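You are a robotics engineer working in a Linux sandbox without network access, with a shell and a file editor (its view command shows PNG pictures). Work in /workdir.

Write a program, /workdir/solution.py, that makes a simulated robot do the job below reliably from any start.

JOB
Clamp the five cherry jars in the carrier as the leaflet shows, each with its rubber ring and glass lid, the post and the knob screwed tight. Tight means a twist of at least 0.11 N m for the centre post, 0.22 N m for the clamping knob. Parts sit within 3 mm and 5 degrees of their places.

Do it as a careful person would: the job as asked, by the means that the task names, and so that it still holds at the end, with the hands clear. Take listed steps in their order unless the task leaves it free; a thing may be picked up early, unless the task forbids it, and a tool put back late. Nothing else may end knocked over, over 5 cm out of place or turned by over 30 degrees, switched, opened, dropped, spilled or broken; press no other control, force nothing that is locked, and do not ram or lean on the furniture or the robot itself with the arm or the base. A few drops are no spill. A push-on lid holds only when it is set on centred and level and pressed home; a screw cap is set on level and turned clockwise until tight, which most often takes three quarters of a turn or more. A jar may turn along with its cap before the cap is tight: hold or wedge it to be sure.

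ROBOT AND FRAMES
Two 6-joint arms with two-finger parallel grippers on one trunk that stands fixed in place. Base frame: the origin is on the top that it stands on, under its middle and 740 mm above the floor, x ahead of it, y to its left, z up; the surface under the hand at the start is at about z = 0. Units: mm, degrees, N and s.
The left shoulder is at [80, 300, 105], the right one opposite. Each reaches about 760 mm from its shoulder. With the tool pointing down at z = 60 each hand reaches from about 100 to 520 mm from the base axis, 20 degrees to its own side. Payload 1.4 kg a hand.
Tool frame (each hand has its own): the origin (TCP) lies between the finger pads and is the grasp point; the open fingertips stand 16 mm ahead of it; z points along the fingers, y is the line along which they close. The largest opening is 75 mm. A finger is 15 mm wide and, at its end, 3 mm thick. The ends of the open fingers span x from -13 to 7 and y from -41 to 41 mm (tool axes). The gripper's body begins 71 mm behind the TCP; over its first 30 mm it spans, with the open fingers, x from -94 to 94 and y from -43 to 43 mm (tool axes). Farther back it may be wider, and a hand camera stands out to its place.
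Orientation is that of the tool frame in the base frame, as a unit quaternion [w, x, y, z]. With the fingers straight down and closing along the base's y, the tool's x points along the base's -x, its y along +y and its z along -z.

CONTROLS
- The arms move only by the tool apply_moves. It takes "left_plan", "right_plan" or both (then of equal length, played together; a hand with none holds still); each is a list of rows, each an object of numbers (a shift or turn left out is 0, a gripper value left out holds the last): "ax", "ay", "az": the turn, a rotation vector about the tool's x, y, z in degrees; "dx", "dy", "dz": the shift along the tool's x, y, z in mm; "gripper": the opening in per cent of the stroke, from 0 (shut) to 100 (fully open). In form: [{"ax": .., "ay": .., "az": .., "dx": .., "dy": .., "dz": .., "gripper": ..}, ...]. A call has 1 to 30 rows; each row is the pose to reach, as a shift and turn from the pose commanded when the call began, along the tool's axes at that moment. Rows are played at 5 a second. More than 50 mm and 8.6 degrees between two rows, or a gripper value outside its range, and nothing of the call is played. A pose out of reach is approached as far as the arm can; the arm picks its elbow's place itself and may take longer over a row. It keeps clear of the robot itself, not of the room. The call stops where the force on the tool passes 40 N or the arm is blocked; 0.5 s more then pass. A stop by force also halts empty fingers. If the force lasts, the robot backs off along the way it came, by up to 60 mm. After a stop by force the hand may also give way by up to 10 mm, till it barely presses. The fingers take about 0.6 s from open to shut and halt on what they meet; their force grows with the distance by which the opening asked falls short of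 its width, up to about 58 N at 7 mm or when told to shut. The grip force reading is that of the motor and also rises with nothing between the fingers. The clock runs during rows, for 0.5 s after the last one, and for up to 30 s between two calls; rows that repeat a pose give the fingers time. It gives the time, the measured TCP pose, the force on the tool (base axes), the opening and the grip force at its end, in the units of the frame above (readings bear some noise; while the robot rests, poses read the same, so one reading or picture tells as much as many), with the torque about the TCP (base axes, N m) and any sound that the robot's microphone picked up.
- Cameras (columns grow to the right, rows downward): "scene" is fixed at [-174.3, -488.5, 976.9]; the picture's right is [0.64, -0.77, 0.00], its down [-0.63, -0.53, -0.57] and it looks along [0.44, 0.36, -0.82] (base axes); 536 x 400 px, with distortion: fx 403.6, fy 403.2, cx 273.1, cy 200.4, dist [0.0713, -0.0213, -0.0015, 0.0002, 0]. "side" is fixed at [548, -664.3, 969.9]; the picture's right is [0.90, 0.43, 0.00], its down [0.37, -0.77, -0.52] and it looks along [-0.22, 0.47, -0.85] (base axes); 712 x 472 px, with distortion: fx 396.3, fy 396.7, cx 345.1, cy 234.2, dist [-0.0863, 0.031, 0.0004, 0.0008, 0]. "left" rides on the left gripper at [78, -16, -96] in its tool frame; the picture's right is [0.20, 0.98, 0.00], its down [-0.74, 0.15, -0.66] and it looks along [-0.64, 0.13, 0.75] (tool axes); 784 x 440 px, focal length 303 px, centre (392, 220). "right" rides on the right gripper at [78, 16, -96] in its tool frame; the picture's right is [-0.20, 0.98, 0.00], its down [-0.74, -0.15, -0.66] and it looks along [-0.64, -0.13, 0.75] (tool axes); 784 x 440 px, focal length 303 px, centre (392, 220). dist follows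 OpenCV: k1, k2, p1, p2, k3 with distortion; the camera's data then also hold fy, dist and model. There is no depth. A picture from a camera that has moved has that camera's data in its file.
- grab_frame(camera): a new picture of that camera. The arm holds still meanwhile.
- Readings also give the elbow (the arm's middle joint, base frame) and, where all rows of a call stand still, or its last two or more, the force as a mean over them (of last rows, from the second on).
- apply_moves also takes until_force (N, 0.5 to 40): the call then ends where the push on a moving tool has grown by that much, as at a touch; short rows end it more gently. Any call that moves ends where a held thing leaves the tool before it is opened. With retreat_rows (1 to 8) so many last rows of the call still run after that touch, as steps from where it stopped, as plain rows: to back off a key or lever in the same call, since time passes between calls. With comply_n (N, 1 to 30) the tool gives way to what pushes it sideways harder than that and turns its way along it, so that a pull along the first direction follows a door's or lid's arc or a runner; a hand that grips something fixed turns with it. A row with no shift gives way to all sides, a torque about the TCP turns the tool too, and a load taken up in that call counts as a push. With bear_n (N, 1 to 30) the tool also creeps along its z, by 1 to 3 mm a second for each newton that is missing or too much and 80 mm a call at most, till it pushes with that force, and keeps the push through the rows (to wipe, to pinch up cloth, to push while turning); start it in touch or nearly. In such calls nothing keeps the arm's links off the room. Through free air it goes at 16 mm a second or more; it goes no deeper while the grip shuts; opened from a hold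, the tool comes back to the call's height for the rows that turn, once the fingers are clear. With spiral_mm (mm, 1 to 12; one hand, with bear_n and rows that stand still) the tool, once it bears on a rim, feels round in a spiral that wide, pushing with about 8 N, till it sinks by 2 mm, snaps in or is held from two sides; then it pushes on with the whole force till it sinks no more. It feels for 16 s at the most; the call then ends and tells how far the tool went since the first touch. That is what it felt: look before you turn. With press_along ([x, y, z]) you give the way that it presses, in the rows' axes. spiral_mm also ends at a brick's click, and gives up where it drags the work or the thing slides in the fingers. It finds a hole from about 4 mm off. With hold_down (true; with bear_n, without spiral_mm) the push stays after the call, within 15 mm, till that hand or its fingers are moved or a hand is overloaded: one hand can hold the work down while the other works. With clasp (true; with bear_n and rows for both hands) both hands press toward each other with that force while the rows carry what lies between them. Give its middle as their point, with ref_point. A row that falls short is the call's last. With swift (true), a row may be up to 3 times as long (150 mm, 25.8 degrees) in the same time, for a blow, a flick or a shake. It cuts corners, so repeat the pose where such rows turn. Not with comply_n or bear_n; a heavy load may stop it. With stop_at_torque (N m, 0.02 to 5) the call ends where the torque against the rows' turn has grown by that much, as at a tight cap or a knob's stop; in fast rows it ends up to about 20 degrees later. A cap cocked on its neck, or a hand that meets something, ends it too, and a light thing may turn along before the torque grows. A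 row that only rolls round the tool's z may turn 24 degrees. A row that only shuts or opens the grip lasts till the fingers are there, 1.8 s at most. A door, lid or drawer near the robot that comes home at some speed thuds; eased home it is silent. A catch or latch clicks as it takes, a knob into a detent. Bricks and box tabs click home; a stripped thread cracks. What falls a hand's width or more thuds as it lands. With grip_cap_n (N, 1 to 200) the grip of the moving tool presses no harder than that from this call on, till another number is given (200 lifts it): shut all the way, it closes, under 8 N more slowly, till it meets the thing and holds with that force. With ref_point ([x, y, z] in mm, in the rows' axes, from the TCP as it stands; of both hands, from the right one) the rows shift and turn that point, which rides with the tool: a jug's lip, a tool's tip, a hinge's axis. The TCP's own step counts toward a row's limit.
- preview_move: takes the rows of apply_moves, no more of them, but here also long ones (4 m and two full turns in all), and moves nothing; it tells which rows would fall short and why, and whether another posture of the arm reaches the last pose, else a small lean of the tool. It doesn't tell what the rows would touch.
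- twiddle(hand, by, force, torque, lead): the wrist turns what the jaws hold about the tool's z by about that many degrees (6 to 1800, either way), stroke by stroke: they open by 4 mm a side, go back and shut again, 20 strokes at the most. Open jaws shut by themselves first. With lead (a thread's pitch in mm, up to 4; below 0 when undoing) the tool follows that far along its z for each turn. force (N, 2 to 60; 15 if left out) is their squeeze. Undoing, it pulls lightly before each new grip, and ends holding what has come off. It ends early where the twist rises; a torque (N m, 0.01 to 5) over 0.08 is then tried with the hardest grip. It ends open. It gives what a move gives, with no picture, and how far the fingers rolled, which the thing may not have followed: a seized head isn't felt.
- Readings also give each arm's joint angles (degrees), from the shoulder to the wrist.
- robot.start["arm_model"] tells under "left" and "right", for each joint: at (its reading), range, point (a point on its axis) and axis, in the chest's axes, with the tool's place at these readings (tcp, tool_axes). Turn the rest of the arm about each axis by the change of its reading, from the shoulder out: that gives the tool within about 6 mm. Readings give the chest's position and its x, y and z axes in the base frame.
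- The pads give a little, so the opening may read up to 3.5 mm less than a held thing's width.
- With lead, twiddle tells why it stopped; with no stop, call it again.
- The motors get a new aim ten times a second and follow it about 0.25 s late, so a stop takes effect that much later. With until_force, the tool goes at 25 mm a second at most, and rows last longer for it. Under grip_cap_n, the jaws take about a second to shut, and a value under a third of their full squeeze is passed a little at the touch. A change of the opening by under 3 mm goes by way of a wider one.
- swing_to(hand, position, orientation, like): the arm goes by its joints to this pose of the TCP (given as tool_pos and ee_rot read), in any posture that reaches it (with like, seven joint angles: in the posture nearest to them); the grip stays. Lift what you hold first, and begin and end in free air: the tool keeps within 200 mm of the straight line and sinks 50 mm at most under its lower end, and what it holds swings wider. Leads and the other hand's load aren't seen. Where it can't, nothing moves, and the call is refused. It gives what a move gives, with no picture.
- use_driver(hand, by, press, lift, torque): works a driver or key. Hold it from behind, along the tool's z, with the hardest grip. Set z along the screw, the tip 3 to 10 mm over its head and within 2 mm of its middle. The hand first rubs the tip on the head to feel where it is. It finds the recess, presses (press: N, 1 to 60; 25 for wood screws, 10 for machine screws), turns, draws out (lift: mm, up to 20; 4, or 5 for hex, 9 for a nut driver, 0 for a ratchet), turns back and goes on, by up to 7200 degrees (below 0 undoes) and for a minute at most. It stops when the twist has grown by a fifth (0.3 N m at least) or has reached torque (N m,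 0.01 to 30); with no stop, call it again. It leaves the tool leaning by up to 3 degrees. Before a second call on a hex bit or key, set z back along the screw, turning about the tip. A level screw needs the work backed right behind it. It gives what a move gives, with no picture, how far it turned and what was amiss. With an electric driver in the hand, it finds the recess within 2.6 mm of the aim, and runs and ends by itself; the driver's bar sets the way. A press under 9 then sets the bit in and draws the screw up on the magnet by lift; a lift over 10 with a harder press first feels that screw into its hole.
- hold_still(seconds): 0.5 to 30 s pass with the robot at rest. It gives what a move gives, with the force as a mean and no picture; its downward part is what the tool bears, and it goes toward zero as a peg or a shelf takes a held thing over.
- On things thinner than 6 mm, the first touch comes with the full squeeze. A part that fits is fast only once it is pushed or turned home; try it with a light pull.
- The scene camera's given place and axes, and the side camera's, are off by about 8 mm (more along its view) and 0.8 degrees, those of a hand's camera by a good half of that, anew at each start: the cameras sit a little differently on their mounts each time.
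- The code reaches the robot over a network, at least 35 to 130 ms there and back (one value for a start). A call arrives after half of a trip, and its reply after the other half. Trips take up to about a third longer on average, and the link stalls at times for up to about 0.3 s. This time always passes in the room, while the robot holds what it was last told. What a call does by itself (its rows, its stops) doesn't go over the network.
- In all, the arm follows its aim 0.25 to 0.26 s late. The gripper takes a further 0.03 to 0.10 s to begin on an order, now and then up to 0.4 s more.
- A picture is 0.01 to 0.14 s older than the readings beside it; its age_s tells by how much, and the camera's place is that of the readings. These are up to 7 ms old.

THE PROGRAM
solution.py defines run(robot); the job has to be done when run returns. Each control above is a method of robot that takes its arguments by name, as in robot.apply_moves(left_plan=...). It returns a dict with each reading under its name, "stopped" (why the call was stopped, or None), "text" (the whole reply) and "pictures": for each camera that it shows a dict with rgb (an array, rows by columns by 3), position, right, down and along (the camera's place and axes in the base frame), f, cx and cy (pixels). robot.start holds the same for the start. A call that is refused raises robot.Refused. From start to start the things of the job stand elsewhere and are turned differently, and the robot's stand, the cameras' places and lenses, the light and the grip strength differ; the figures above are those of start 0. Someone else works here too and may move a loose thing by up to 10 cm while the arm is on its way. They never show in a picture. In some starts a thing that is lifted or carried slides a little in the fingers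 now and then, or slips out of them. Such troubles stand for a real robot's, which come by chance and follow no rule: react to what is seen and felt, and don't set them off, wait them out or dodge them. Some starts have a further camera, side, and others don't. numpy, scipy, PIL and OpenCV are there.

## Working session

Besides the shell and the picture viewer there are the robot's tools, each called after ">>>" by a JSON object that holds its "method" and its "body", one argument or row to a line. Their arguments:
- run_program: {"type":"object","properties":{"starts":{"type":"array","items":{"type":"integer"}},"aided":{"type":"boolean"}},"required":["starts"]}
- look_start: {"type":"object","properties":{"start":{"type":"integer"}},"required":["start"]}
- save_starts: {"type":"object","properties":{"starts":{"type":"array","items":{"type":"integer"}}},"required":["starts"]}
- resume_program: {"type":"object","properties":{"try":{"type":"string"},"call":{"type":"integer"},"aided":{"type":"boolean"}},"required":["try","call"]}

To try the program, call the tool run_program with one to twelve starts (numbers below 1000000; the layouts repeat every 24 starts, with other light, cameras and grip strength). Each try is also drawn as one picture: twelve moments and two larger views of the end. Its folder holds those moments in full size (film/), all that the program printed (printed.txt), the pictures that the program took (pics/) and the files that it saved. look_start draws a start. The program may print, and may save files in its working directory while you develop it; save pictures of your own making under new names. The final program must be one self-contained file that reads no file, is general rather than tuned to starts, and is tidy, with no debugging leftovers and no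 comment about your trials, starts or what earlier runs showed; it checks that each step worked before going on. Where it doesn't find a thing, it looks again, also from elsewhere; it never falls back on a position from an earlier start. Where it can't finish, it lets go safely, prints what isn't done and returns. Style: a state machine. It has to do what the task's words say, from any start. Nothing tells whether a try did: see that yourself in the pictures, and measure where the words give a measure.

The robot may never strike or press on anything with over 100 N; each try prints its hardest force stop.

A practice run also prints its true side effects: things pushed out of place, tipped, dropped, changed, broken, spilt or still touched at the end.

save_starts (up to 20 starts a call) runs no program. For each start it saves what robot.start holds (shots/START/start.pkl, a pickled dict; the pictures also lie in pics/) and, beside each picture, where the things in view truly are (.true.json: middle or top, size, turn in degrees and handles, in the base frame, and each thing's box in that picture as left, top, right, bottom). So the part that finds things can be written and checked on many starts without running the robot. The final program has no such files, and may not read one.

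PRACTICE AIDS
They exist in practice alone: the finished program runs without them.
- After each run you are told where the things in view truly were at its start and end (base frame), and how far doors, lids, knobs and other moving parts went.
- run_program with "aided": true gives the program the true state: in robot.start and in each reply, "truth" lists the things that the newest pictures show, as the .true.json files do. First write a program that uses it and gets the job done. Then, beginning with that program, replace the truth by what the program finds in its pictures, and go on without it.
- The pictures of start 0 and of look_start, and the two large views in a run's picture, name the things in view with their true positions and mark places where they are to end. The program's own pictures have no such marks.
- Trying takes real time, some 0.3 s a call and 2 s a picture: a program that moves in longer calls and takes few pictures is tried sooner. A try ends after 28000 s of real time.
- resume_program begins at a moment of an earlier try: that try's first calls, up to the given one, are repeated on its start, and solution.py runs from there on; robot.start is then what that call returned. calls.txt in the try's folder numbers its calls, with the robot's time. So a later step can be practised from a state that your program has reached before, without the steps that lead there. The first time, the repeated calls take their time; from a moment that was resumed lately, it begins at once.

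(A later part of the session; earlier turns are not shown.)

```bash
cd /workdir && cat src/f_scene.py
```

```text
# ---------------------------------------------------------------- finding and following things in pictures

TABLE_STEP, TABLE_CORNER, TABLE_SIZE = 2.5, np.array([-120., -900.]), (370, 720)

# Per kind: height at which it shows best from above, inner and outer radius there, radius that tells its turn.
FOOTPRINTS = {"carrier": (22, 28, 34, POCKET_RADIUS), "ring": (2, 23, 29, 33), "lid": (9, 0, 27, 0),
              "star": (6, 0, 22, 45), "jar": (45, 0, 24, 0), "washer": (7, 0, 12, 0), "knob": (17, 0, 17, 0),
              "stand": (10, 0, 26, 0)}


def flat(xy, yaw=0.):
    """Sigma of a thing that stays level on what it stands on."""
    return [xy, xy, 0, 0, 0, yaw]


def from_above(image, camera, height):
    """The image laid onto a level plane, with x along its columns and y along its rows."""
    plane = inv(camera)[:3] @ np.array([[TABLE_STEP, 0, TABLE_CORNER[0]], [0, TABLE_STEP, TABLE_CORNER[1]],
                                        [0, 0, height], [0, 0, 1]])
    lens = np.array([[FOCAL, 0, CENTRE[0]], [0, FOCAL, CENTRE[1]], [0, 0, 1]])
    laid = cv2.warpPerspective(image, lens @ plane, TABLE_SIZE, flags=cv2.INTER_LINEAR | cv2.WARP_INVERSE_MAP)
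    depth = plane[2, 0] * np.arange(TABLE_SIZE[0]) + plane[2, 1] * np.arange(TABLE_SIZE[1])[:, None] + plane[2, 2]
    return laid * ((depth > 40) & (depth < 640))


def band(inner, outer):
    """Averaging kernel over a circular band, and the direction of each of its cells."""
    reach = int(outer / TABLE_STEP) + 1
    y, x = np.mgrid[-reach:reach + 1, -reach:reach + 1] * TABLE_STEP
    cells = (np.hypot(x, y) >= inner) & (np.hypot(x, y) <= outer)
    return cells / cells.sum(), np.arctan2(y, x)


def candidates(picture, camera, kind, floor):
    """Poses at which the picture suggests a thing of this kind standing on that level, best first."""
    height, inner, outer, turn_radius = FOOTPRINTS[kind]
    kernel, direction = band(inner, outer)
    yaws = np.arange(0, PERIOD[kind], 4.) if turn_radius else np.zeros(1)
    spokes = polar(turn_radius / TABLE_STEP, yaws[:, None] + np.arange(0, 360, PERIOD[kind] or 360)).transpose(1, 2, 0)
    if kind == "carrier":
        laid = from_above(np.log(picture.smooth.mean(2) + 40), camera, floor + height)
        gx, gy = cv2.Scharr(laid, -1, 1, 0) / 32, cv2.Scharr(laid, -1, 0, 1) / 32
        energy = gx ** 2 + gy ** 2 + 3e-4
        laid = (cv2.filter2D((gx ** 2 - gy ** 2) / energy, -1, kernel * np.cos(2 * direction))
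                + cv2.filter2D(2 * gx * gy / energy, -1, kernel * np.sin(2 * direction)))
        laid = cv2.dilate(laid, np.ones((3, 3), np.uint8))
        response = np.max([np.mean([np.roll(laid, -np.round(spoke[::-1]).astype(int), (0, 1)) for spoke in five], 0)
                           for five in spokes], 0)
    else:
        laid = from_above(picture.map(kind) * ~picture.hidden, camera, floor + height)
        response = cv2.filter2D(laid, -1, kernel) - cv2.filter2D(laid, -1, band(outer + 5, outer + 12)[0])
    response = blurred(response, 1)
    peaks = np.argwhere((response == cv2.dilate(response, np.ones((17, 17), np.uint8))) & (response > .2))
    for row, column in sorted(peaks, key=lambda peak: -response[tuple(peak)])[:2 + 2 * COUNT[kind]]:
        yaw = yaws[sample(laid, spokes + [column, row]).sum(1).argmax()]
        yield upright([*(TABLE_CORNER + TABLE_STEP * np.array([column, row])), floor], yaw)


LEAFLET_LEAN, LEAFLET_STEP = 29.5, 4.
# The leaflet's drawings: across, up, radius, darkness.
LEAFLET_BLOTS = [(-101, 52, 37, .5), (101, 52, 34, 1), (-152, 130, 28, .4), (-50, 133, 29, .6), (50, 112, 18, .6),
                 (152, 112, 16, .5), (150, 145, 11, 1.5), (-152, 222, 31, .6), (-52, 212, 23, .4), (50, 220, 28, .4),
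                 (150, 220, 28, .3)] + [(across, 289, 9, .6) for across in range(-190, 90, 14)]


def find_leaflet(views):
    """Pose of the leaflet's lower edge, from (picture, camera pose) pairs."""
    up, across = np.mgrid[0:308:LEAFLET_STEP, -212:213:LEAFLET_STEP]
    pattern = np.max([darkness * (np.hypot(across - a, up - b) < radius) for a, b, radius, darkness in LEAFLET_BLOTS], 0)
    pattern = blurred(pattern.astype(np.float32), 1)
    pattern -= blurred(pattern, 6)
    maps = []
    for picture, camera in views:
        light, shown = np.clip(picture.colour[2], -1.5, .3), (~picture.hidden).astype(np.float32)
        maps.append((np.dstack([blurred(light, 1), shown]), inv(camera)))
    lens = np.array([[FOCAL, 0, CENTRE[0]], [0, FOCAL, CENTRE[1]], [0, 0, 1]])
    grid = np.array([[0, 0, 0], [-LEAFLET_STEP, 0, 720], [0, LEAFLET_STEP, 0], [0, 0, 1]])

    def best_at(x, yaw):
        frame, total = upright([x, 0, 0], yaw), 0
        for image, view in maps:
            plane = view[:3] @ frame @ turn(Y, LEAFLET_LEAN) @ grid
            laid = cv2.warpPerspective(image, lens @ plane, (361, len(up)), flags=cv2.INTER_LINEAR | cv2.WARP_INVERSE_MAP)
            shown = (laid[..., 1] > .99) & (plane[2, 0] * np.arange(361) + plane[2, 1] * up[:, :1] / LEAFLET_STEP + plane[2, 2] > 60)
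            shown = shown.astype(np.float32)
            total += shown * np.clip(blurred(laid[..., 0] * shown, 6) / (blurred(shown, 6) + 1e-6) - laid[..., 0], -.3, .3)
        scores = cv2.matchTemplate(total, pattern, cv2.TM_CCORR)[0]
        return scores.max() * (1 - .01 * abs(yaw)), x, yaw, frame @ shift(y=720 - 212 - LEAFLET_STEP * scores.argmax())
    best = max((best_at(x, 0) for x in range(400, 760, 12)), key=lambda hit: hit[0])
    for step in (2, 1):
        best = max((best_at(best[1] + 4 * step * i, best[2] + 2 * step * j) for i in (-1, 0, 1) for j in (-1, 0, 1)), key=lambda hit: hit[0])
    return best[3]


def to_easel(leaflet, points):
    """Distance, or a little less, from points to the wedge that the leaflet stands as."""
    x, y, z = np.moveaxis(apply(inv(leaflet), points), -1, 0)
    sine, cosine = polar(1, LEAFLET_LEAN)[::-1]
    return np.maximum.reduce([z * sine - x * cosine - 4, np.abs(y) - 216, z - 275, x - 260])


class Scene:
    """The arms and things as far as the hand cameras have shown them."""

    def __init__(self):
        self.belief = Belief()
        self.arms = {hand: Arm(self.belief, hand) for hand in SIDE}
        for arm in self.arms.values():
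            arm.trust_usual_posture()
        self.things, self.leaflet, self.rack = [], None, np.zeros((0, 4))

    def all(self, kind):
        return [thing for thing in self.things if thing.kind == kind]

    def one(self, kind):
        return next(iter(self.all(kind)), None)

    def wall(self):
        """How far ahead there is room for certain."""
        return max([690.] + [thing.at[0] + 45 for thing in self.things])

    def add(self, kind, pose, sigma, parent=None):
        self.things.append(Thing(self.belief, kind, pose, sigma, parent))
        return self.things[-1]

    def forget(self, thing):
        for child in [other for other in self.things if other.parent is thing]:
            self.forget(child)
        self.things.remove(thing)
        self.belief.dismiss(thing)

    def picture_of(self, arm, rgb):
        picture = Picture(rgb, np.median(arm.tints, 0) if arm.tints else None)
        picture.hidden = finger_mask(arm.mount, arm.gap)
        return picture

    def link(self, arm, thing):
        """Matrix from the filter's errors to the step of a thing against the arm's camera."""
        return adjoint(inv(thing.pose)) @ (thing.jacobian() - arm.jacobian())

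    def fit(self, arm, picture, kind, pose, covariance, skip=None, seed=0):
        view = inv(arm.camera)
        T = view @ pose
        middle, size = apply(T, np.array([[0, 0, HEIGHT[kind] / 2]]))[0], np.hypot(RADIUS[kind], HEIGHT[kind] / 2)
        others = []
        for other in self.things:
            if other is not skip and other.credit > .5:
                place = view @ other.pose
                centre = apply(place, np.array([[0, 0, HEIGHT[other.kind] / 2]]))[0]
                reach = np.hypot(RADIUS[other.kind], HEIGHT[other.kind] / 2)
                along = np.clip(centre @ middle / (middle @ middle), 0, 1)
                if norm(centre - along * middle) < reach + size * along:
                    others.append((other.kind, place))
        return Fit(picture, kind, T, covariance, others, seed)

    def accept(self, arm, thing, fit):
        self.belief.update(self.link(arm, thing), fit.information, fit.pull)
        thing.credit = min(max(thing.credit, 0) + 2 * fit.quality * fit.outline.share, 4)
        thing.seen = True
        if thing.kind == "ring" and thing.parent is None:
            self.find_tab(arm, fit.outline.picture, thing)

    def find_tab(self, arm, picture, ring):
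        """Turn a ring if the picture shows its tab elsewhere."""
        angles = np.arange(0, 360, 4.)
        spots = np.array([[31.5, 0, 2], [34.5, 0, 2], [33, -2.5, 2], [33, 2.5, 2]])
        points = apply(inv(arm.camera) @ ring.pose @ turn(Z, angles), spots)
        shown = picture.shows(points.reshape(-1, 3)).reshape(len(angles), -1)
        likeness = (sample(picture.map("ring"), project(points)) * shown).mean(1)
        likeness = (np.roll(likeness, 1) + 2 * likeness + np.roll(likeness, -1)) / 4
        if likeness.max() > max(.55, 2.5 * likeness[0]):
            ring.local = ring.local @ turn(Z, angles[likeness.argmax()])
            ring.loosen(flat(1, 4))

    def measure(self, arm, picture, thing, doubt=None):
        """Fit a thing where it is expected, or within doubt (a covariance) of there if that fits clearly better."""
        covariance = self.belief.spread(self.link(arm, thing))
        fit = self.fit(arm, picture, thing.kind, thing.pose, covariance, thing)
        if doubt is not None and fit.in_view:
            rivals = [self.fit(arm, picture, thing.kind, thing.pose, covariance + doubt, thing, seed) for seed in range(8)]
            rival = max(rivals, key=lambda rival: rival.score * rival.good)
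            if rival.good and rival.score > fit.score + .22:
                self.belief.age(thing.slots, 1, doubt)
                fit, thing.strayed = rival, norm(rival.step * [1, 1, 1, .6, .6, 0]) > 1.5
        if fit.good:
            self.accept(arm, thing, fit)
        elif fit.absent:
            thing.credit = min(thing.credit, 2 if doubt is None else 0) - 200 / max(norm(fit.outline.T[:3, 3]), 200)

    def follow(self, arm, picture, doubts={}):
        """Measure all known things in the picture, the ones that show best first."""
        distance = {thing: norm(thing.at - arm.camera[:3, 3]) for thing in self.things}
        for thing in sorted(self.things, key=lambda thing: (distance[thing] - RADIUS[thing.kind]) * TRICKY.get(thing.kind, 1)):
            thing.seen = thing.strayed = False
            if shows_well(arm.camera, thing.at) or distance[thing] < 200:
                self.measure(arm, picture, thing, doubts.get(thing))

    def sight(self, arm, picture, kind):
        """Guess and fit for each thing of a kind that stands loose in the picture and was not seen there yet."""
        floors = [0.] if kind != "ring" else [RACK_HEIGHT] if self.leaflet is None else [RACK_HEIGHT, 0.]
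        for floor in floors:
            for pose in candidates(picture, arm.camera, kind, floor):
                taken = any(thing.seen and overlap(kind, pose, thing) for thing in self.things)
                if not taken and self.possible(arm, pose[:3, 3]):
                    doubt = np.add(flat(7 if kind == "jar" else 4, 4 * bool(PERIOD[kind])), [0, 0, 4, 1, 1, 0])
                    stale = next((thing for thing in self.all(kind) if overlap(kind, pose, thing)), None)
                    fit = self.fit(arm, picture, kind, pose, np.diag(doubt ** 2), stale)
                    if fit.good and fit.outline.share > .5:
                        yield pose, fit

    def discover(self, arm, picture, kinds):
        """Add the things of these kinds that the picture shows and that are not known yet."""
        for kind in kinds:
            for pose, fit in self.sight(arm, picture, kind):
                self.accept(arm, self.add(kind, pose, unplaced(kind)), fit)

    def missed(self, kind):
        """The loose things of a kind that the pictures no longer bear out."""
        return [thing for thing in self.all(kind)
                if thing.credit < .5 and not (thing.seen or thing.placed or isinstance(thing.parent, Arm))]

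    def refind(self, arm, picture):
        """Take what shows in a new place for the nearest thing of its kind that is missed."""
        for kind in [kind for kind in FOOTPRINTS if self.missed(kind) or len(self.all(kind)) < COUNT[kind]]:
            for pose, fit in self.sight(arm, picture, kind):
                there = [thing for thing in self.all(kind) if overlap(kind, pose, thing)]
                if not there and len(self.all(kind)) < COUNT[kind]:
                    there = [self.add(kind, pose, unplaced(kind))]
                thing = min(there or self.missed(kind), key=lambda thing: norm(thing.at - pose[:3, 3]), default=None)
                if thing and not thing.placed and thing is not arm.held:
                    self.move(thing, pose)
                    self.accept(arm, thing, fit)

    def move(self, thing, pose):
        """Put a thing elsewhere on the table; what it carries is taken to have turned as little as may be."""
        change = yaw_of(pose) - yaw_of(thing.pose)
        for child in [other for other in self.things if other.parent is thing]:
            child.local = turn(Z, wrap(change, PERIOD[thing.kind] or 1) - change) @ child.local
        thing.put(pose, unplaced(thing.kind))

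    def possible(self, arm, point):
        """Whether a place is within reach, in good view, and clear of the robot's feet and the leaflet."""
        reach = min(norm((point - base_of(hand))[:2]) for hand in SIDE)
        ray = np.linspace(arm.camera[:3, 3], point, 30)
        return (70 < reach < 720 and norm(point[:2]) > 65 and shows_well(arm.camera, point)
                and (self.leaflet is None or to_easel(self.leaflet, ray).min() > 0))

    def prune(self, spare=0):
        """Forget the loose things that are least borne out where they overlap others or are too many."""
        kept = []
        for thing in sorted(self.things, key=lambda thing: (thing.parent is None, -thing.credit)):
            many = sum(other.kind == thing.kind for other in kept) >= COUNT[thing.kind] + spare * (thing.credit > 0)
            clash = any(overlap(thing.kind, thing.pose, other) for other in kept if other.parent is None)
            if thing.parent is None and (many or clash):
                self.forget(thing)
            else:
                kept.append(thing)

    def survey(self, shots):
        """Build the scene from (arm, joint angles, image): find the things, then measure them all afresh."""
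        start = self.belief.covariance.copy()
        for arm in self.arms.values():
            pictures = [Picture(rgb) for owner, _, rgb in shots if owner is arm]
            arm.tints, arm.mount = [picture.tint for picture in pictures], find_mount(arm.hand, pictures, arm.gap)
        views = []
        for arm, q, rgb in shots:
            arm.moved_to(q)
            picture = self.picture_of(arm, rgb)
            self.follow(arm, picture)
            self.discover(arm, picture, FOOTPRINTS)
            self.prune(spare=3)
            views.append((picture, arm, q))
        self.leaflet = find_leaflet([(picture, arm.true_pose(q) @ arm.mount) for picture, arm, q in views])
        for thing in [thing for thing in self.things if to_easel(self.leaflet, thing.at[None])[0] < -10]:
            self.forget(thing)
        self.prune(spare=1)
        self.belief.covariance = np.pad(start / 2, (0, len(self.belief.covariance) - len(start)))
        for thing in self.things:
            thing.put(thing.local, flat(8, 3 * bool(PERIOD[thing.kind])))
            thing.credit = min(thing.credit, .6)
        for picture, arm, q in views:
            arm.moved_to(q)
            self.follow(arm, picture)
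        self.prune()
        rings = np.array(sorted((ring.at for ring in self.all("ring")), key=lambda at: at[1]))
        if len(rings) > 1:
            along = (rings[-1] - rings[0]) / norm(rings[-1] - rings[0])
            self.rack = np.array([[*at[:2], 17, RACK_HEIGHT]
                                  for at in segment(rings[0] - 30 * along, rings[-1] + 30 * along, 10)[0]])


def unplaced(kind):
    return np.add(flat(50, 30 * bool(PERIOD[kind])), [0, 0, .1, .05, .05, 0])


def shows_well(camera, point):
    """Whether a place is near enough, and seen steeply enough, to be measured."""
    ray = point - camera[:3, 3]
    return norm(ray) < 540 and -ray[2] > .3 * norm(ray) and ray @ camera[:3, 2] > 0


def overlap(kind, pose, thing):
    """Whether a thing of this kind at this pose would stand in another one's place."""
    radii = [min(RADIUS[k], 30) if k == "star" else RADIUS[k] for k in (kind, thing.kind)]
    return norm((pose[:3, 3] - thing.at)[:2]) < .8 * sum(radii) and thing.at[2] < 40
```

```bash
cd /workdir && cat src/g_room.py src/h_body.py
```

```text
# ---------------------------------------------------------------- keeping clear of the room

OPEN, SPILLING = 75., 22.
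# Sections of a finger: place along the tool, rear edge, thickness.
FINGER_SECTIONS = [(16, -4.4, 2.8), (9, -11, 4), (2, -17, 5), (-5, -23, 6.3), (-11, -29, 7.4), (-24, -40, 12.5),
                   (-36, -53, 17.5), (-48, -70, 22.5), (-60, -94, 24.3), (-72, -94, 24.3)]
FINGER = np.array([[x, y, z] for z, rear, thick in FINGER_SECTIONS
                   for x in np.linspace(rear, 7, 2 + int((7 - rear) / 13)) for y in (0, thick)])
BODY_BALLS = np.array([[x, y, -86, 15] for x in (-78, -55, -32, -9) for y in (-32, 0, 32)]
                      + [[-44, 0, z, 36] for z in (-112, -140, -166)])
CAMERA_BALLS = np.array([[x, y, -11, 13] for x in (-12, 12) for y in (-12, 12)] + [[0, 34, -22, 11], [0, 58, -30, 11]])
MAST = [0, 0, 58, 1500]
MIRRORED = {"right": np.ones(6), "left": np.array([-1., 1, 1, 1, -1, -1])}
PARKED = {hand: signs * [-45, -15, 80, 70, 0, 0] for hand, signs in MIRRORED.items()}


def hand_balls(hand):
    """Balls (centre and radius, tool frame) that cover a gripper's body and camera."""
    return np.vstack([BODY_BALLS, np.c_[apply(nominal_mount(hand), CAMERA_BALLS[:, :3]), CAMERA_BALLS[:, 3]]])


def arm_balls(arm, q):
    """Centres and radii of balls that cover an arm, fingers aside."""
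    frames = arm.true_links(q)
    shoulder, elbow, wrist = (frame[..., None, :3, 3] for frame in frames[1:4])
    hand = hand_balls(arm.hand)
    along = np.array([0, .25, .5, .75, 1])[:, None]
    centres = [apply(frames[6], hand[:, :3]), frames[4][..., None, :3, 3], elbow + (wrist - elbow) * along,
               shoulder + (elbow - shoulder) * along[2:4]]
    return np.concatenate(centres, -2), np.r_[hand[:, 3], 42, 52, 38, 38, 38, 48, 42, 42]


def finger_points(gap):
    return np.vstack([(FINGER + [0, gap / 2, 0]) * [1, side, 1] for side in (1, -1)])


def skin(kind):
    """Points on the rims of a kind's columns."""
    return np.array([[*(polar(radius, angle) + [x, y]), z] for x, y, radius, top in COLUMNS[kind]
                     for angle in np.linspace(0, 360, 3 + int(radius / 2.5), endpoint=False)
                     for z in np.linspace(0, top, 1 + int(top / 30 + .75))])


def columns_of(kind, pose):
    """Upright columns (x, y, radius, top) that cover a thing at this pose."""
    if tilt_of(pose) > 12:
        points = apply(pose, skin(kind))
        return np.c_[points[:, :2], np.full(len(points), 5), points[:, 2]]
    columns = np.array(COLUMNS[kind], float)
    tops = apply(pose, columns[:, [0, 1, 3]])
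    return np.c_[tops[:, :2], columns[:, 2], tops[:, 2]]


def to_columns(points, columns):
    """Distance from each point to the nearest column."""
    low, high = np.nanmin(points, (0, 1)) - 110, np.nanmax(points, (0, 1)) + 110
    near = ((columns[:, :2] + columns[:, 2:3] > low[:2]) & (columns[:, :2] - columns[:, 2:3] < high[:2])).all(1)
    x, y, radius, top = columns[near & (columns[:, 3] > low[2])].T.astype(np.float32)
    points = points.astype(np.float32)
    out = np.hypot(points[..., :1] - x, points[..., 1:2] - y) - radius
    over = points[..., 2:] - top
    return np.where((out > 0) & (over > 0), np.hypot(out, over), np.maximum(out, over)).min(-1, initial=110)


class Room:
    """What one arm has to keep clear of while the other is parked.

    Fingers and load may touch the snug things, and then the table too.
    """

    def __init__(self, scene, arm, gap=None, snug=(), gone=(), empty=False):
        self.arm, self.snug = arm, bool(snug)
        self.points = finger_points(arm.gap if gap is None else gap)
        load = None if empty else arm.held
        self.level = load.local if load and load.kind == "jar" else None
        if load:
            self.points = np.vstack([self.points, apply(load.local, skin(load.kind))])
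        things = [thing for thing in scene.things if thing.kind in COLUMNS and thing is not arm.held and thing not in gone]
        columns = {thing: columns_of(thing.kind, thing.pose) for thing in things}
        other = scene.arms[OTHER[arm.hand]]
        fixed = np.vstack([MAST, [*base_of(other.hand)[:2], 55, 140], scene.rack])
        self.everything = np.vstack([fixed, *columns.values()])
        self.others = np.vstack([fixed[:2] if snug else fixed, [*base_of(arm.hand)[:2], 45, 130],
                                 *[columns[thing] for thing in things if thing not in snug]])
        self.leaflet, self.wall = scene.leaflet, scene.wall()
        centres, radii = arm_balls(other, PARKED[other.hand])
        fingers = apply(other.true_pose(PARKED[other.hand]), np.array([[-10., 0, -25]]))
        self.other_arm = np.vstack([centres, fingers]), np.r_[radii, 60]

    def to_furniture(self, points):
        distance = self.wall - points[..., 0]
        if self.leaflet is not None:
            distance = np.minimum(distance, to_easel(self.leaflet, points))
        centres, radii = self.other_arm
        near = norm(centres - points.mean(-2, keepdims=True)).min(0) < 450
        if near.any():
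            apart = norm(points[..., ::3, None, :] - centres[near]) - radii[near] - 25
            distance[..., ::3] = np.minimum(distance[..., ::3], apart.min(-1))
        return distance

    def clearance(self, qs):
        """Least distance to anything for each set of joint angles; far below zero beyond the joints' range."""
        qs = np.reshape(qs, (-1, 6))
        result, valid = np.full(len(qs), -99.), joint_room(qs) > 0
        if valid.any():
            centres, radii = arm_balls(self.arm, qs[valid])
            body = np.minimum.reduce([to_columns(centres, self.everything), centres[..., 2],
                                      self.to_furniture(centres)]) - radii
            points = apply(self.arm.true_pose(qs[valid]), self.points)
            tips = np.minimum.reduce([to_columns(points, self.others), points[..., 2] + 50 * self.snug,
                                      self.to_furniture(points)])
            result[valid] = np.minimum(body.min(1), tips.min(1))
        return result

    def levelled(self, qs):
        """The same postures, but with a held jar as upright as the joints allow."""
        if self.level is None:
            return qs
        load = self.arm.true_pose(qs) @ self.level
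        level = self.arm.joints_for(shift(*load[:, :3, 3].T) @ turn(Z, yaw_of(load)) @ inv(self.level))
        return np.clip(np.where(np.isfinite(level).all(1, keepdims=True), level, qs), Q_LOW + 1.5, Q_HIGH - 1.5)

    def slant(self, qs):
        """Tilt of a held jar."""
        return np.zeros(len(qs)) if self.level is None else tilt_of(self.arm.true_pose(qs) @ self.level)

    def headroom(self, qs, ends):
        """Height of fingers and load over a jar that might stand anywhere but near the ends of the way."""
        poses = self.arm.true_pose(qs)
        away = norm(poses[:, None, :2, 3] - self.arm.true_pose(ends)[:, :2, 3]).min(1)
        return apply(poses, self.points)[..., 2].min(1) + 15 - np.clip(away - 30, 0, HEIGHT["jar"])

    def line(self, a, b):
        qs = np.linspace(a, b, 3 + int(effort(a, b) / 14))
        qs[1:-1] = self.levelled(qs[1:-1])
        return qs

    def vias(self, a, b, count):
        """Postures to pass through: above and beside both ends, and high ones between them."""
        rng = np.random.default_rng(count)
        steps = np.array([[0, 0, z] for z in (15, 35, 60, 95)]
                         + [[*polar(r, angle), z] for angle in range(0, 360, 45) for r, z in ((60, 10), (110, 45))])
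        near = [self.arm.joints_for(shift(*steps.T) @ self.arm.true_pose(q)) for q in (a, b)]
        between = a + (b - a) * rng.uniform(0, 1, (count, 1)) + rng.normal(0, 1, (count, 6)) * [14, 16, 14, 14, 10, 20]
        between = np.clip(between - [0, 12, 0, 4, 0, 0], Q_LOW + 4, Q_HIGH - 4)
        qs = np.vstack(near + [self.levelled(between)])
        clear = self.clearance(qs) * (joint_room(qs) > 1) * (self.slant(qs) < SPILLING)
        return qs[(clear > 15) | (clear > 3) & (np.arange(len(qs)) < 2 * len(steps))]

    def route(self, a, b):
        """Postures from a to b with as much room as a short way allows, or None. Ways are checked only as needed."""
        least = min(5, *(self.clearance([a, b]) - 1.5))
        for count in (30, 120):
            nodes = np.vstack([a, b, self.vias(a, b, count)])
            cost, checked = effort(nodes[:, None], nodes[None]) * 1.25 + 25, set()
            while len(checked) < 5 * count:
                total, previous = dijkstra(cost, indices=1, return_predecessors=True)
                if not np.isfinite(total[0]):
                    break
                path = [0]
                while path[-1] != 1:
                    path.append(previous[path[-1]])
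                fresh = [edge for edge in zip(path, path[1:]) if edge not in checked]
                if not fresh:
                    return np.vstack([a] + [self.line(nodes[i], nodes[j])[1:] for i, j in zip(path, path[1:])])
                for i, j in fresh:
                    qs = self.line(nodes[i], nodes[j])
                    clear, high, slant = self.clearance(qs), self.headroom(qs, nodes[:2]), self.slant(qs)
                    risk = 12 * np.exp(-np.maximum(clear, 0) / 9) + 2 * ramp(high, 35, 0) + (slant / 8) ** 2
                    price = effort(nodes[i], nodes[j]) * (1 + risk.mean()) + 25
                    cost[i, j] = cost[j, i] = price if clear[1:-1].min() > least and slant[1:-1].max() < SPILLING else np.inf
                    checked.add((i, j))
        return None


def effort(a, b):
    """About how far the hand's parts travel between two postures."""
    return norm((a - b) * [7, 7, 6, 4, 3, 2])


# ---------------------------------------------------------------- moving

ROW_KEYS = ("dx", "dy", "dz", "ax", "ay", "az")


class Trouble(Exception):
    """A step did not go as planned."""


def paced(hand, qs, steps):
    """Rows along a run of postures, each at most its step (mm) long, with a gentle start and end."""
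    if not np.isfinite(qs).all():
        raise Trouble("a pose is out of reach")
    poses = forward(hand, qs)
    moves = vector_of(inv(poses[:-1]) @ poses[1:])
    steps = np.broadcast_to(steps, len(qs))
    lengths = np.maximum(norm(moves[:, :3]), 5.6 * norm(moves[:, 3:])) / np.minimum(steps[:-1], steps[1:])
    along = np.r_[0, np.cumsum(lengths + 1e-6)]
    weights = np.ones(int(along[-1]) + 3)
    weights[[0, -2, -1]] = .5, .5, 0
    stops = np.cumsum(weights) / weights.sum() * along[-1]
    return np.stack([np.interp(stops, along, joint) for joint in qs.T], 1)


class Body:
    """The robot's controls, in terms of where the tools truly are."""

    def __init__(self, robot, scene):
        self.robot, self.scene = robot, scene
        self.take(robot.start)

    def take(self, reply):
        self.reply = reply
        for hand, arm in self.scene.arms.items():
            read = shift(*reply[hand + "_tool_pos"])
            read[:3, :3] = Rotation.from_quat(np.roll(reply[hand + "_ee_rot"], -1)).as_matrix()
            arm.moved_to(inverse(hand, read))
            arm.gap, arm.bears = reply[hand + "_finger_gap"], reply[hand + "_force"][2]
        return reply

    def attempt(self, arm, qs, gap=None, **options):
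        """Play one row for each posture and return why that was stopped, if it was.

        The rows count from the measured pose, which takes out any lasting lag of the soft joints.
        """
        aim = forward(arm.hand, arm.q)
        for start in range(0, len(qs), 30):
            poses = forward(arm.hand, qs[start:start + 30])
            rows = [dict(zip(ROW_KEYS, map(float, step))) for step in vector_of(inv(aim) @ poses)]
            if gap is not None:
                rows = [dict(row, gripper=min(100 * gap / OPEN, 100.)) for row in rows]
            try:
                stopped = self.take(self.robot.apply_moves(**{arm.hand + "_plan": rows}, **options))["stopped"]
            except self.robot.Refused as refusal:
                raise Trouble(f"a move was refused: {refusal}")
            if stopped:
                return stopped
            aim = poses[-1]
        return None

    def play(self, arm, qs, gap=None, **options):
        stopped = self.attempt(arm, qs, gap, **options)
        if stopped:
            raise Trouble(stopped)

    def glide(self, arm, pose, step=15.):
        """Move the tool in a straight line."""
        start = arm.pose
        way = difference(pose, start)
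        qs = arm.joints_for(np.array([nudged(start, part * way) for part in np.linspace(0, 1, 9)]))
        self.play(arm, paced(arm.hand, qs, step))

    def settle(self, arm, pose, within, tries=2):
        """Correct the tool's place while the readings put it more than so many mm off."""
        for _ in range(tries):
            if norm(difference(pose, arm.pose)[:3]) > within:
                self.glide(arm, pose)

    def sweep(self, arm, goal):
        """Go straight to a posture, high above the table."""
        self.play(arm, paced(arm.hand, np.linspace(arm.q, goal, 20), 44))

    def travel(self, arm, goal, short=0., gap=None):
        """Go to a posture by a clear way, or stop so far short of it."""
        room = Room(self.scene, arm, gap=max(gap or 0, arm.gap))
        qs = room.route(arm.q, goal) if np.isfinite(goal).all() else None
        if qs is None:
            raise Trouble("there is no clear way")
        if short:
            left = norm(forward(arm.hand, qs)[:, :3, 3] - forward(arm.hand, goal)[:3, 3]) + effort(qs, goal) / 4
            qs = qs[:max(np.argmax(left < 1.25 * short), 1)]
        if len(qs) > 1:
            self.play(arm, paced(arm.hand, qs, np.clip(room.clearance(qs), 10, 30 if arm.held else 42)), gap)

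    def rise(self, arm, height):
        """Go up as far as may be, leaning within the plane of the fingers where the joints need that."""
        leans = turn(Y, np.array([0.] if arm.held else [0, 7, -7, 14, -14, 22, -22]))
        ends = (shift(z=height * np.array([1, .75, .5, .25]))[:, None] @ arm.pose @ leans).reshape(-1, 4, 4)
        qs, room = arm.joints_for(ends), Room(self.scene, arm)
        fine = (joint_room(qs) > 1) & (room.clearance(qs) > min(room.clearance(arm.q)[0] - 3, 3))
        fine = fine if fine.any() else joint_room(qs) > 0
        if fine.any():
            self.glide(arm, ends[fine.argmax()], 9)

    def grip(self, arm, gap, force=200.):
        self.attempt(arm, np.tile(arm.q, (2, 1)), gap, grip_cap_n=force)

    def shoot(self, arm):
        return self.robot.grab_frame(camera=arm.hand)["pictures"][arm.hand]["rgb"]
```

```bash
cd /workdir && cat src/i_grasp.py
```

```text
# ---------------------------------------------------------------- choosing grasps

class Grip(NamedTuple):
    width: float    # of the part between the pads
    tip: float      # height of the lowest fingertip over the part's underside
    depth: float    # where along the fingers the part's axis crosses the pads
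    force: float
    over: float     # height of the hand above its grasp before it comes down
    lift: float     # straight up after the grasp
    mouth: float    # height above its place at which the part first meets what it fits on


GRIPS = {"post": Grip(18.5, 55, 3, 200, 25, 26, 8.7),
         "jar": Grip(56, 36, 4, 40, 48, 25, 14),
         "ring": Grip(5.5, .2, 14.5, 10, 25, 20, 8),
         "lid": Grip(56.6, 2.5, 11, 25, 28, 20, 7),
         "star": Grip(27, 8, 8, 40, 32, 20, 37.4),
         "washer": Grip(24, 2, 11.5, 25, 28, 20, 18),
         "knob": Grip(35.5, 10, 8, 40, 30, 20, 8.2)}
HOVER, ASKEW = 6., 4.5
YAW_STEP = 7.2
YAWS, PITCHES = np.arange(0, 360, YAW_STEP), np.array([-20., -10, 0, 8, 16, 24, 31, 38, 45, 52])
# A ring is held by its wall, and hooked over a jar's neck at a slant.
WALL, SLANT, NECK = 25.75, 8., 10.


class Place(NamedTuple):
    """Where a part is to be put, in the frame of its holder (None for a halfway stop on the table)."""
    holder: Thing
    local: np.ndarray

    @property
    def pose(self):
        return self.local if self.holder is None else self.holder.pose @ self.local


class Plan(NamedTuple):
    merit: float
    arm: Arm
    thing: Thing
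    grasp: np.ndarray
    place: Place


def grasp_of(kind, yaw, pitch, aside=0.):
    """Tool pose in a part's frame: the pads stay upright while the hand leans forward by pitch."""
    grip, (cosine, sine) = GRIPS[kind], polar(1, pitch)
    ahead = .06 * pitch
    height = grip.tip + (16 - grip.depth) * cosine + np.maximum((7 - ahead) * sine, (-4.4 - ahead) * sine)
    return turn(Z, yaw) @ shift(0, aside, height) @ turn(Y, -pitch) @ DOWN @ shift(-ahead, 0, -grip.depth)


def all_grasps(kind):
    """Table of grasps, with a column for each yaw."""
    return np.vstack([grasp_of(kind, *np.meshgrid(YAWS, PITCHES), aside) for aside in ((WALL, -WALL) if kind == "ring" else (0,))])


def fingertip(grasps):
    return apply(grasps, np.array([[0, 0, 15.]]))[..., 0, :]


def steadiness(kind):
    """Upright grasps are the surest."""
    return 1 / (1 + (tilt_of(all_grasps(kind) @ DOWN) / 35) ** 2)


def yaw_merits(kind):
    """The fingers go beside a ring's tab and on the post's flats."""
    if kind == "ring":
        away = np.abs(bearing(fingertip(all_grasps(kind))))
        return (away > 36) * (1 - .1 * (away < 140))
    return 1 - .5 * (np.abs(wrap(YAWS - 30, 60)) > 12) * (kind == "post")


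def landing(kind, place, grasps):
    """Tool poses that leave a part at a place; a ring's far side hangs low while the fingers are just over the neck."""
    if kind != "ring" or place.holder is None:
        return place.pose @ grasps
    towards = turn(Z, bearing(fingertip(grasps)))
    slanted = towards @ shift(WALL) @ turn(Y, -SLANT) @ shift(-WALL) @ inv(towards) @ grasps
    return place.pose @ shift(z=NECK - apply(slanted, finger_points(GRIPS[kind].width))[..., 2].min(-1)) @ slanted


def turns_of(kind):
    """The turns with which a part is equally right in its place."""
    return {"ring": YAWS[:1], "star": YAWS[::10]}.get(kind, YAWS)


def approach_gap(kind):
    return min(GRIPS[kind].width + (14 if kind == "ring" else 24), OPEN)


def release_gap(kind):
    return GRIPS[kind].width + 10


def resting(pose):
    """The pose in which a thing is grasped: upright, unless it is clearly askew."""
    return pose if tilt_of(pose) > ASKEW else upright(pose[:3, 3], yaw_of(pose))


def merits(room, tools, heights):
    """How well, from 0 to 1, the arm fits at each tool pose and so far above it."""
    qs = room.arm.joints_for(shift(z=np.array(heights, float))[:, None] @ tools.reshape(-1, 4, 4))
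    slack = joint_room(qs).min(0)
    result, reached = np.zeros(len(slack)), slack > 1.5
    if reached.any():
        clear = room.clearance(qs[:, reached]).reshape(len(heights), -1).min(0)
        result[reached] = (clear > 1.5) * (1 - np.exp(-np.abs(clear) / 8)) * (1 - np.exp(-slack[reached] / 4))
    return result.reshape(tools.shape[:-2])


def room_at(scene, arm, thing, pose, gap):
    """The room around a hand that takes or leaves a thing at a pose."""
    snug = [other for other in scene.things if other is thing or norm((other.at - pose[:3, 3])[:2]) < 15]
    return Room(scene, arm, gap, snug, gone=[thing], empty=True)


def pick_merits(scene, arm, thing, pose):
    grip, room = GRIPS[thing.kind], room_at(scene, arm, thing, pose, approach_gap(thing.kind))
    tools = resting(pose) @ all_grasps(thing.kind)
    return merits(room, tools, (0, grip.lift, grip.over)) * (fingertip(tools)[..., 2] >= np.percentile(fingertip(tools)[..., 2], 70) if thing.kind == "ring" and tilt_of(pose) > ASKEW else 1)


def place_merits(scene, arm, thing, place, grasps):
    top = HOVER + 2 + GRIPS[thing.kind].mouth * (place.holder is not None)
    room = room_at(scene, arm, thing, place.pose, release_gap(thing.kind))
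    return merits(room, landing(thing.kind, place, grasps), (0, top / 2, top))


def best_turn(kind, table):
    """A table of grasp merits at a place, given that the part may be turned as suits the grasp."""
    return np.max([np.roll(table, -round(angle / YAW_STEP), 1) for angle in turns_of(kind)], 0)


def best_plan(table, arm, thing, place):
    index = np.unravel_index(table.argmax(), table.shape)
    return Plan(table[index], arm, thing, all_grasps(thing.kind)[index], place)


def free_spots(scene, thing, target):
    """A few bare spots on the table that suit the arms nearest to a thing and to its target."""
    grid = np.reshape(np.meshgrid(np.arange(130., 450, 20), np.arange(-460., 461, 20), [0.]), (3, -1)).T
    columns = np.vstack([MAST, scene.rack] + [columns_of(other.kind, other.pose) for other in scene.things if other is not thing])
    room = np.minimum(to_columns(grid[None], columns)[0], to_easel(scene.leaflet, grid)) - RADIUS[thing.kind]
    cost = 400 * np.exp(-room / 25)
    for point in (thing.at, target):
        base = min(map(base_of, SIDE), key=lambda base: norm(base - point))
        cost += np.abs(norm((grid - base)[:, :2]) - 300)
    for _ in range(4):
        best = cost.argmin()
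        if room[best] > 12:
            yield grid[best]
        cost[norm(grid - grid[best]) < 90] = np.inf


def relay_plan(scene, thing, picks, seats):
    """The best way to bring a thing to a spot on the table from where it can go on to its place."""
    kind, plans = thing.kind, []
    for spot in free_spots(scene, thing, scene.one("carrier").at):
        there = {arm: pick_merits(scene, arm, thing, upright(spot)) for arm in picks}
        for steps, yaw in enumerate(YAWS[:len(YAWS) // len(turns_of(kind))]):
            turned = {arm: np.roll(table, -steps, 1) for arm, table in there.items()}
            onward = max((turned[arm] * yaw_merits(kind) * seats[arm]).max() for arm in seats)
            plans += [best_plan(picks[arm] * best_turn(kind, turned[arm]) * steadiness(kind) ** .2 * onward * (.1 if kind == "post" else .55),
                                arm, thing, Place(None, upright(spot, yaw))) for arm in picks]
    return plans


def plan_for(scene, things, places):
    """Arm, thing and grasp for the hardest of some places, or None."""
    kind, arms = things[0].kind, scene.arms.values()
    choices = [{arm: steadiness(kind) * best_turn(kind, place_merits(scene, arm, things[0], place, all_grasps(kind)))
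                for arm in arms} for place in places]
    place, seats = min(zip(places, choices), key=lambda choice: max(table.max() for table in choice[1].values()))
    picks = {thing: {arm: pick_merits(scene, arm, thing, thing.pose) * yaw_merits(kind) for arm in arms} for thing in things}
    plans = [best_plan(picks[thing][arm] * seats[arm], arm, thing, place) for thing in things for arm in arms]
    if max(plan.merit for plan in plans) < .5:
        thing = max(things, key=lambda thing: max((table * steadiness(kind)).max() for table in picks[thing].values()))
        plans += relay_plan(scene, thing, picks[thing], seats)
    plan = max(plans, key=lambda plan: plan.merit)
    return plan if plan.merit > 0 else None


def halfway_stop(scene, arm, thing):
    """The best spot on the table to put a thing down as it is held, or None."""
    places = [Place(None, upright(spot, yaw)) for spot in free_spots(scene, thing, scene.one("carrier").at) for yaw in YAWS[::5]]
    worth = [place_merits(scene, arm, thing, place, inv(thing.local)) for place in places]
    return places[np.argmax(worth)] if any(worth) else None


def lookout(scene, spot, yaw):
    """Arm and posture that show a spot on the table from above, if may be with the hand at this yaw."""
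    tools = shift(*spot) @ all_grasps("jar") @ shift(z=-130)
    liking = steadiness("jar") * (2 + np.cos(np.radians(YAWS - yaw)))
    tables = {arm: merits(Room(scene, arm), tools, [0]) * liking for arm in scene.arms.values()}
    arm = max(tables, key=lambda arm: tables[arm].max())
    return arm, arm.joints_for(tools.reshape(-1, 4, 4)[tables[arm].argmax()])


class Stroke(NamedTuple):
    """How an arm turns a screwed part: its grasp, and the hand's yaws at which a stroke may begin and end."""
    merit: float
    arm: Arm
    grasp: np.ndarray
    first: float
    last: float


def stroke_for(scene, thing):
    """The arm and lean that give the longest stroke."""
    kind, strokes = thing.kind, []
    for arm in scene.arms.values():
        room = room_at(scene, arm, thing, thing.pose, release_gap(kind) + 4)
        table = merits(room, upright(thing.at) @ all_grasps(kind), (-2 * (kind == "knob"), 0))
        entry = merits(room, upright(thing.at) @ all_grasps(kind), (GRIPS[kind].over * .6,)) > 0
        for steps in range(3, 28):
            window = np.min([np.roll(table, step, 1) for step in range(steps + 1)], 0) * entry
            worth = np.minimum(window, .45) * steadiness(kind) * (steps if kind == "knob" else min(steps, 9) + steps / 2)
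            pitch, yaw = np.unravel_index(worth.argmax(), worth.shape)
            strokes.append(Stroke(worth.max(), arm, grasp_of(kind, 0., PITCHES[pitch]), YAWS[yaw], YAWS[yaw] - steps * YAW_STEP))
    return max(strokes, key=lambda stroke: stroke.merit)
```

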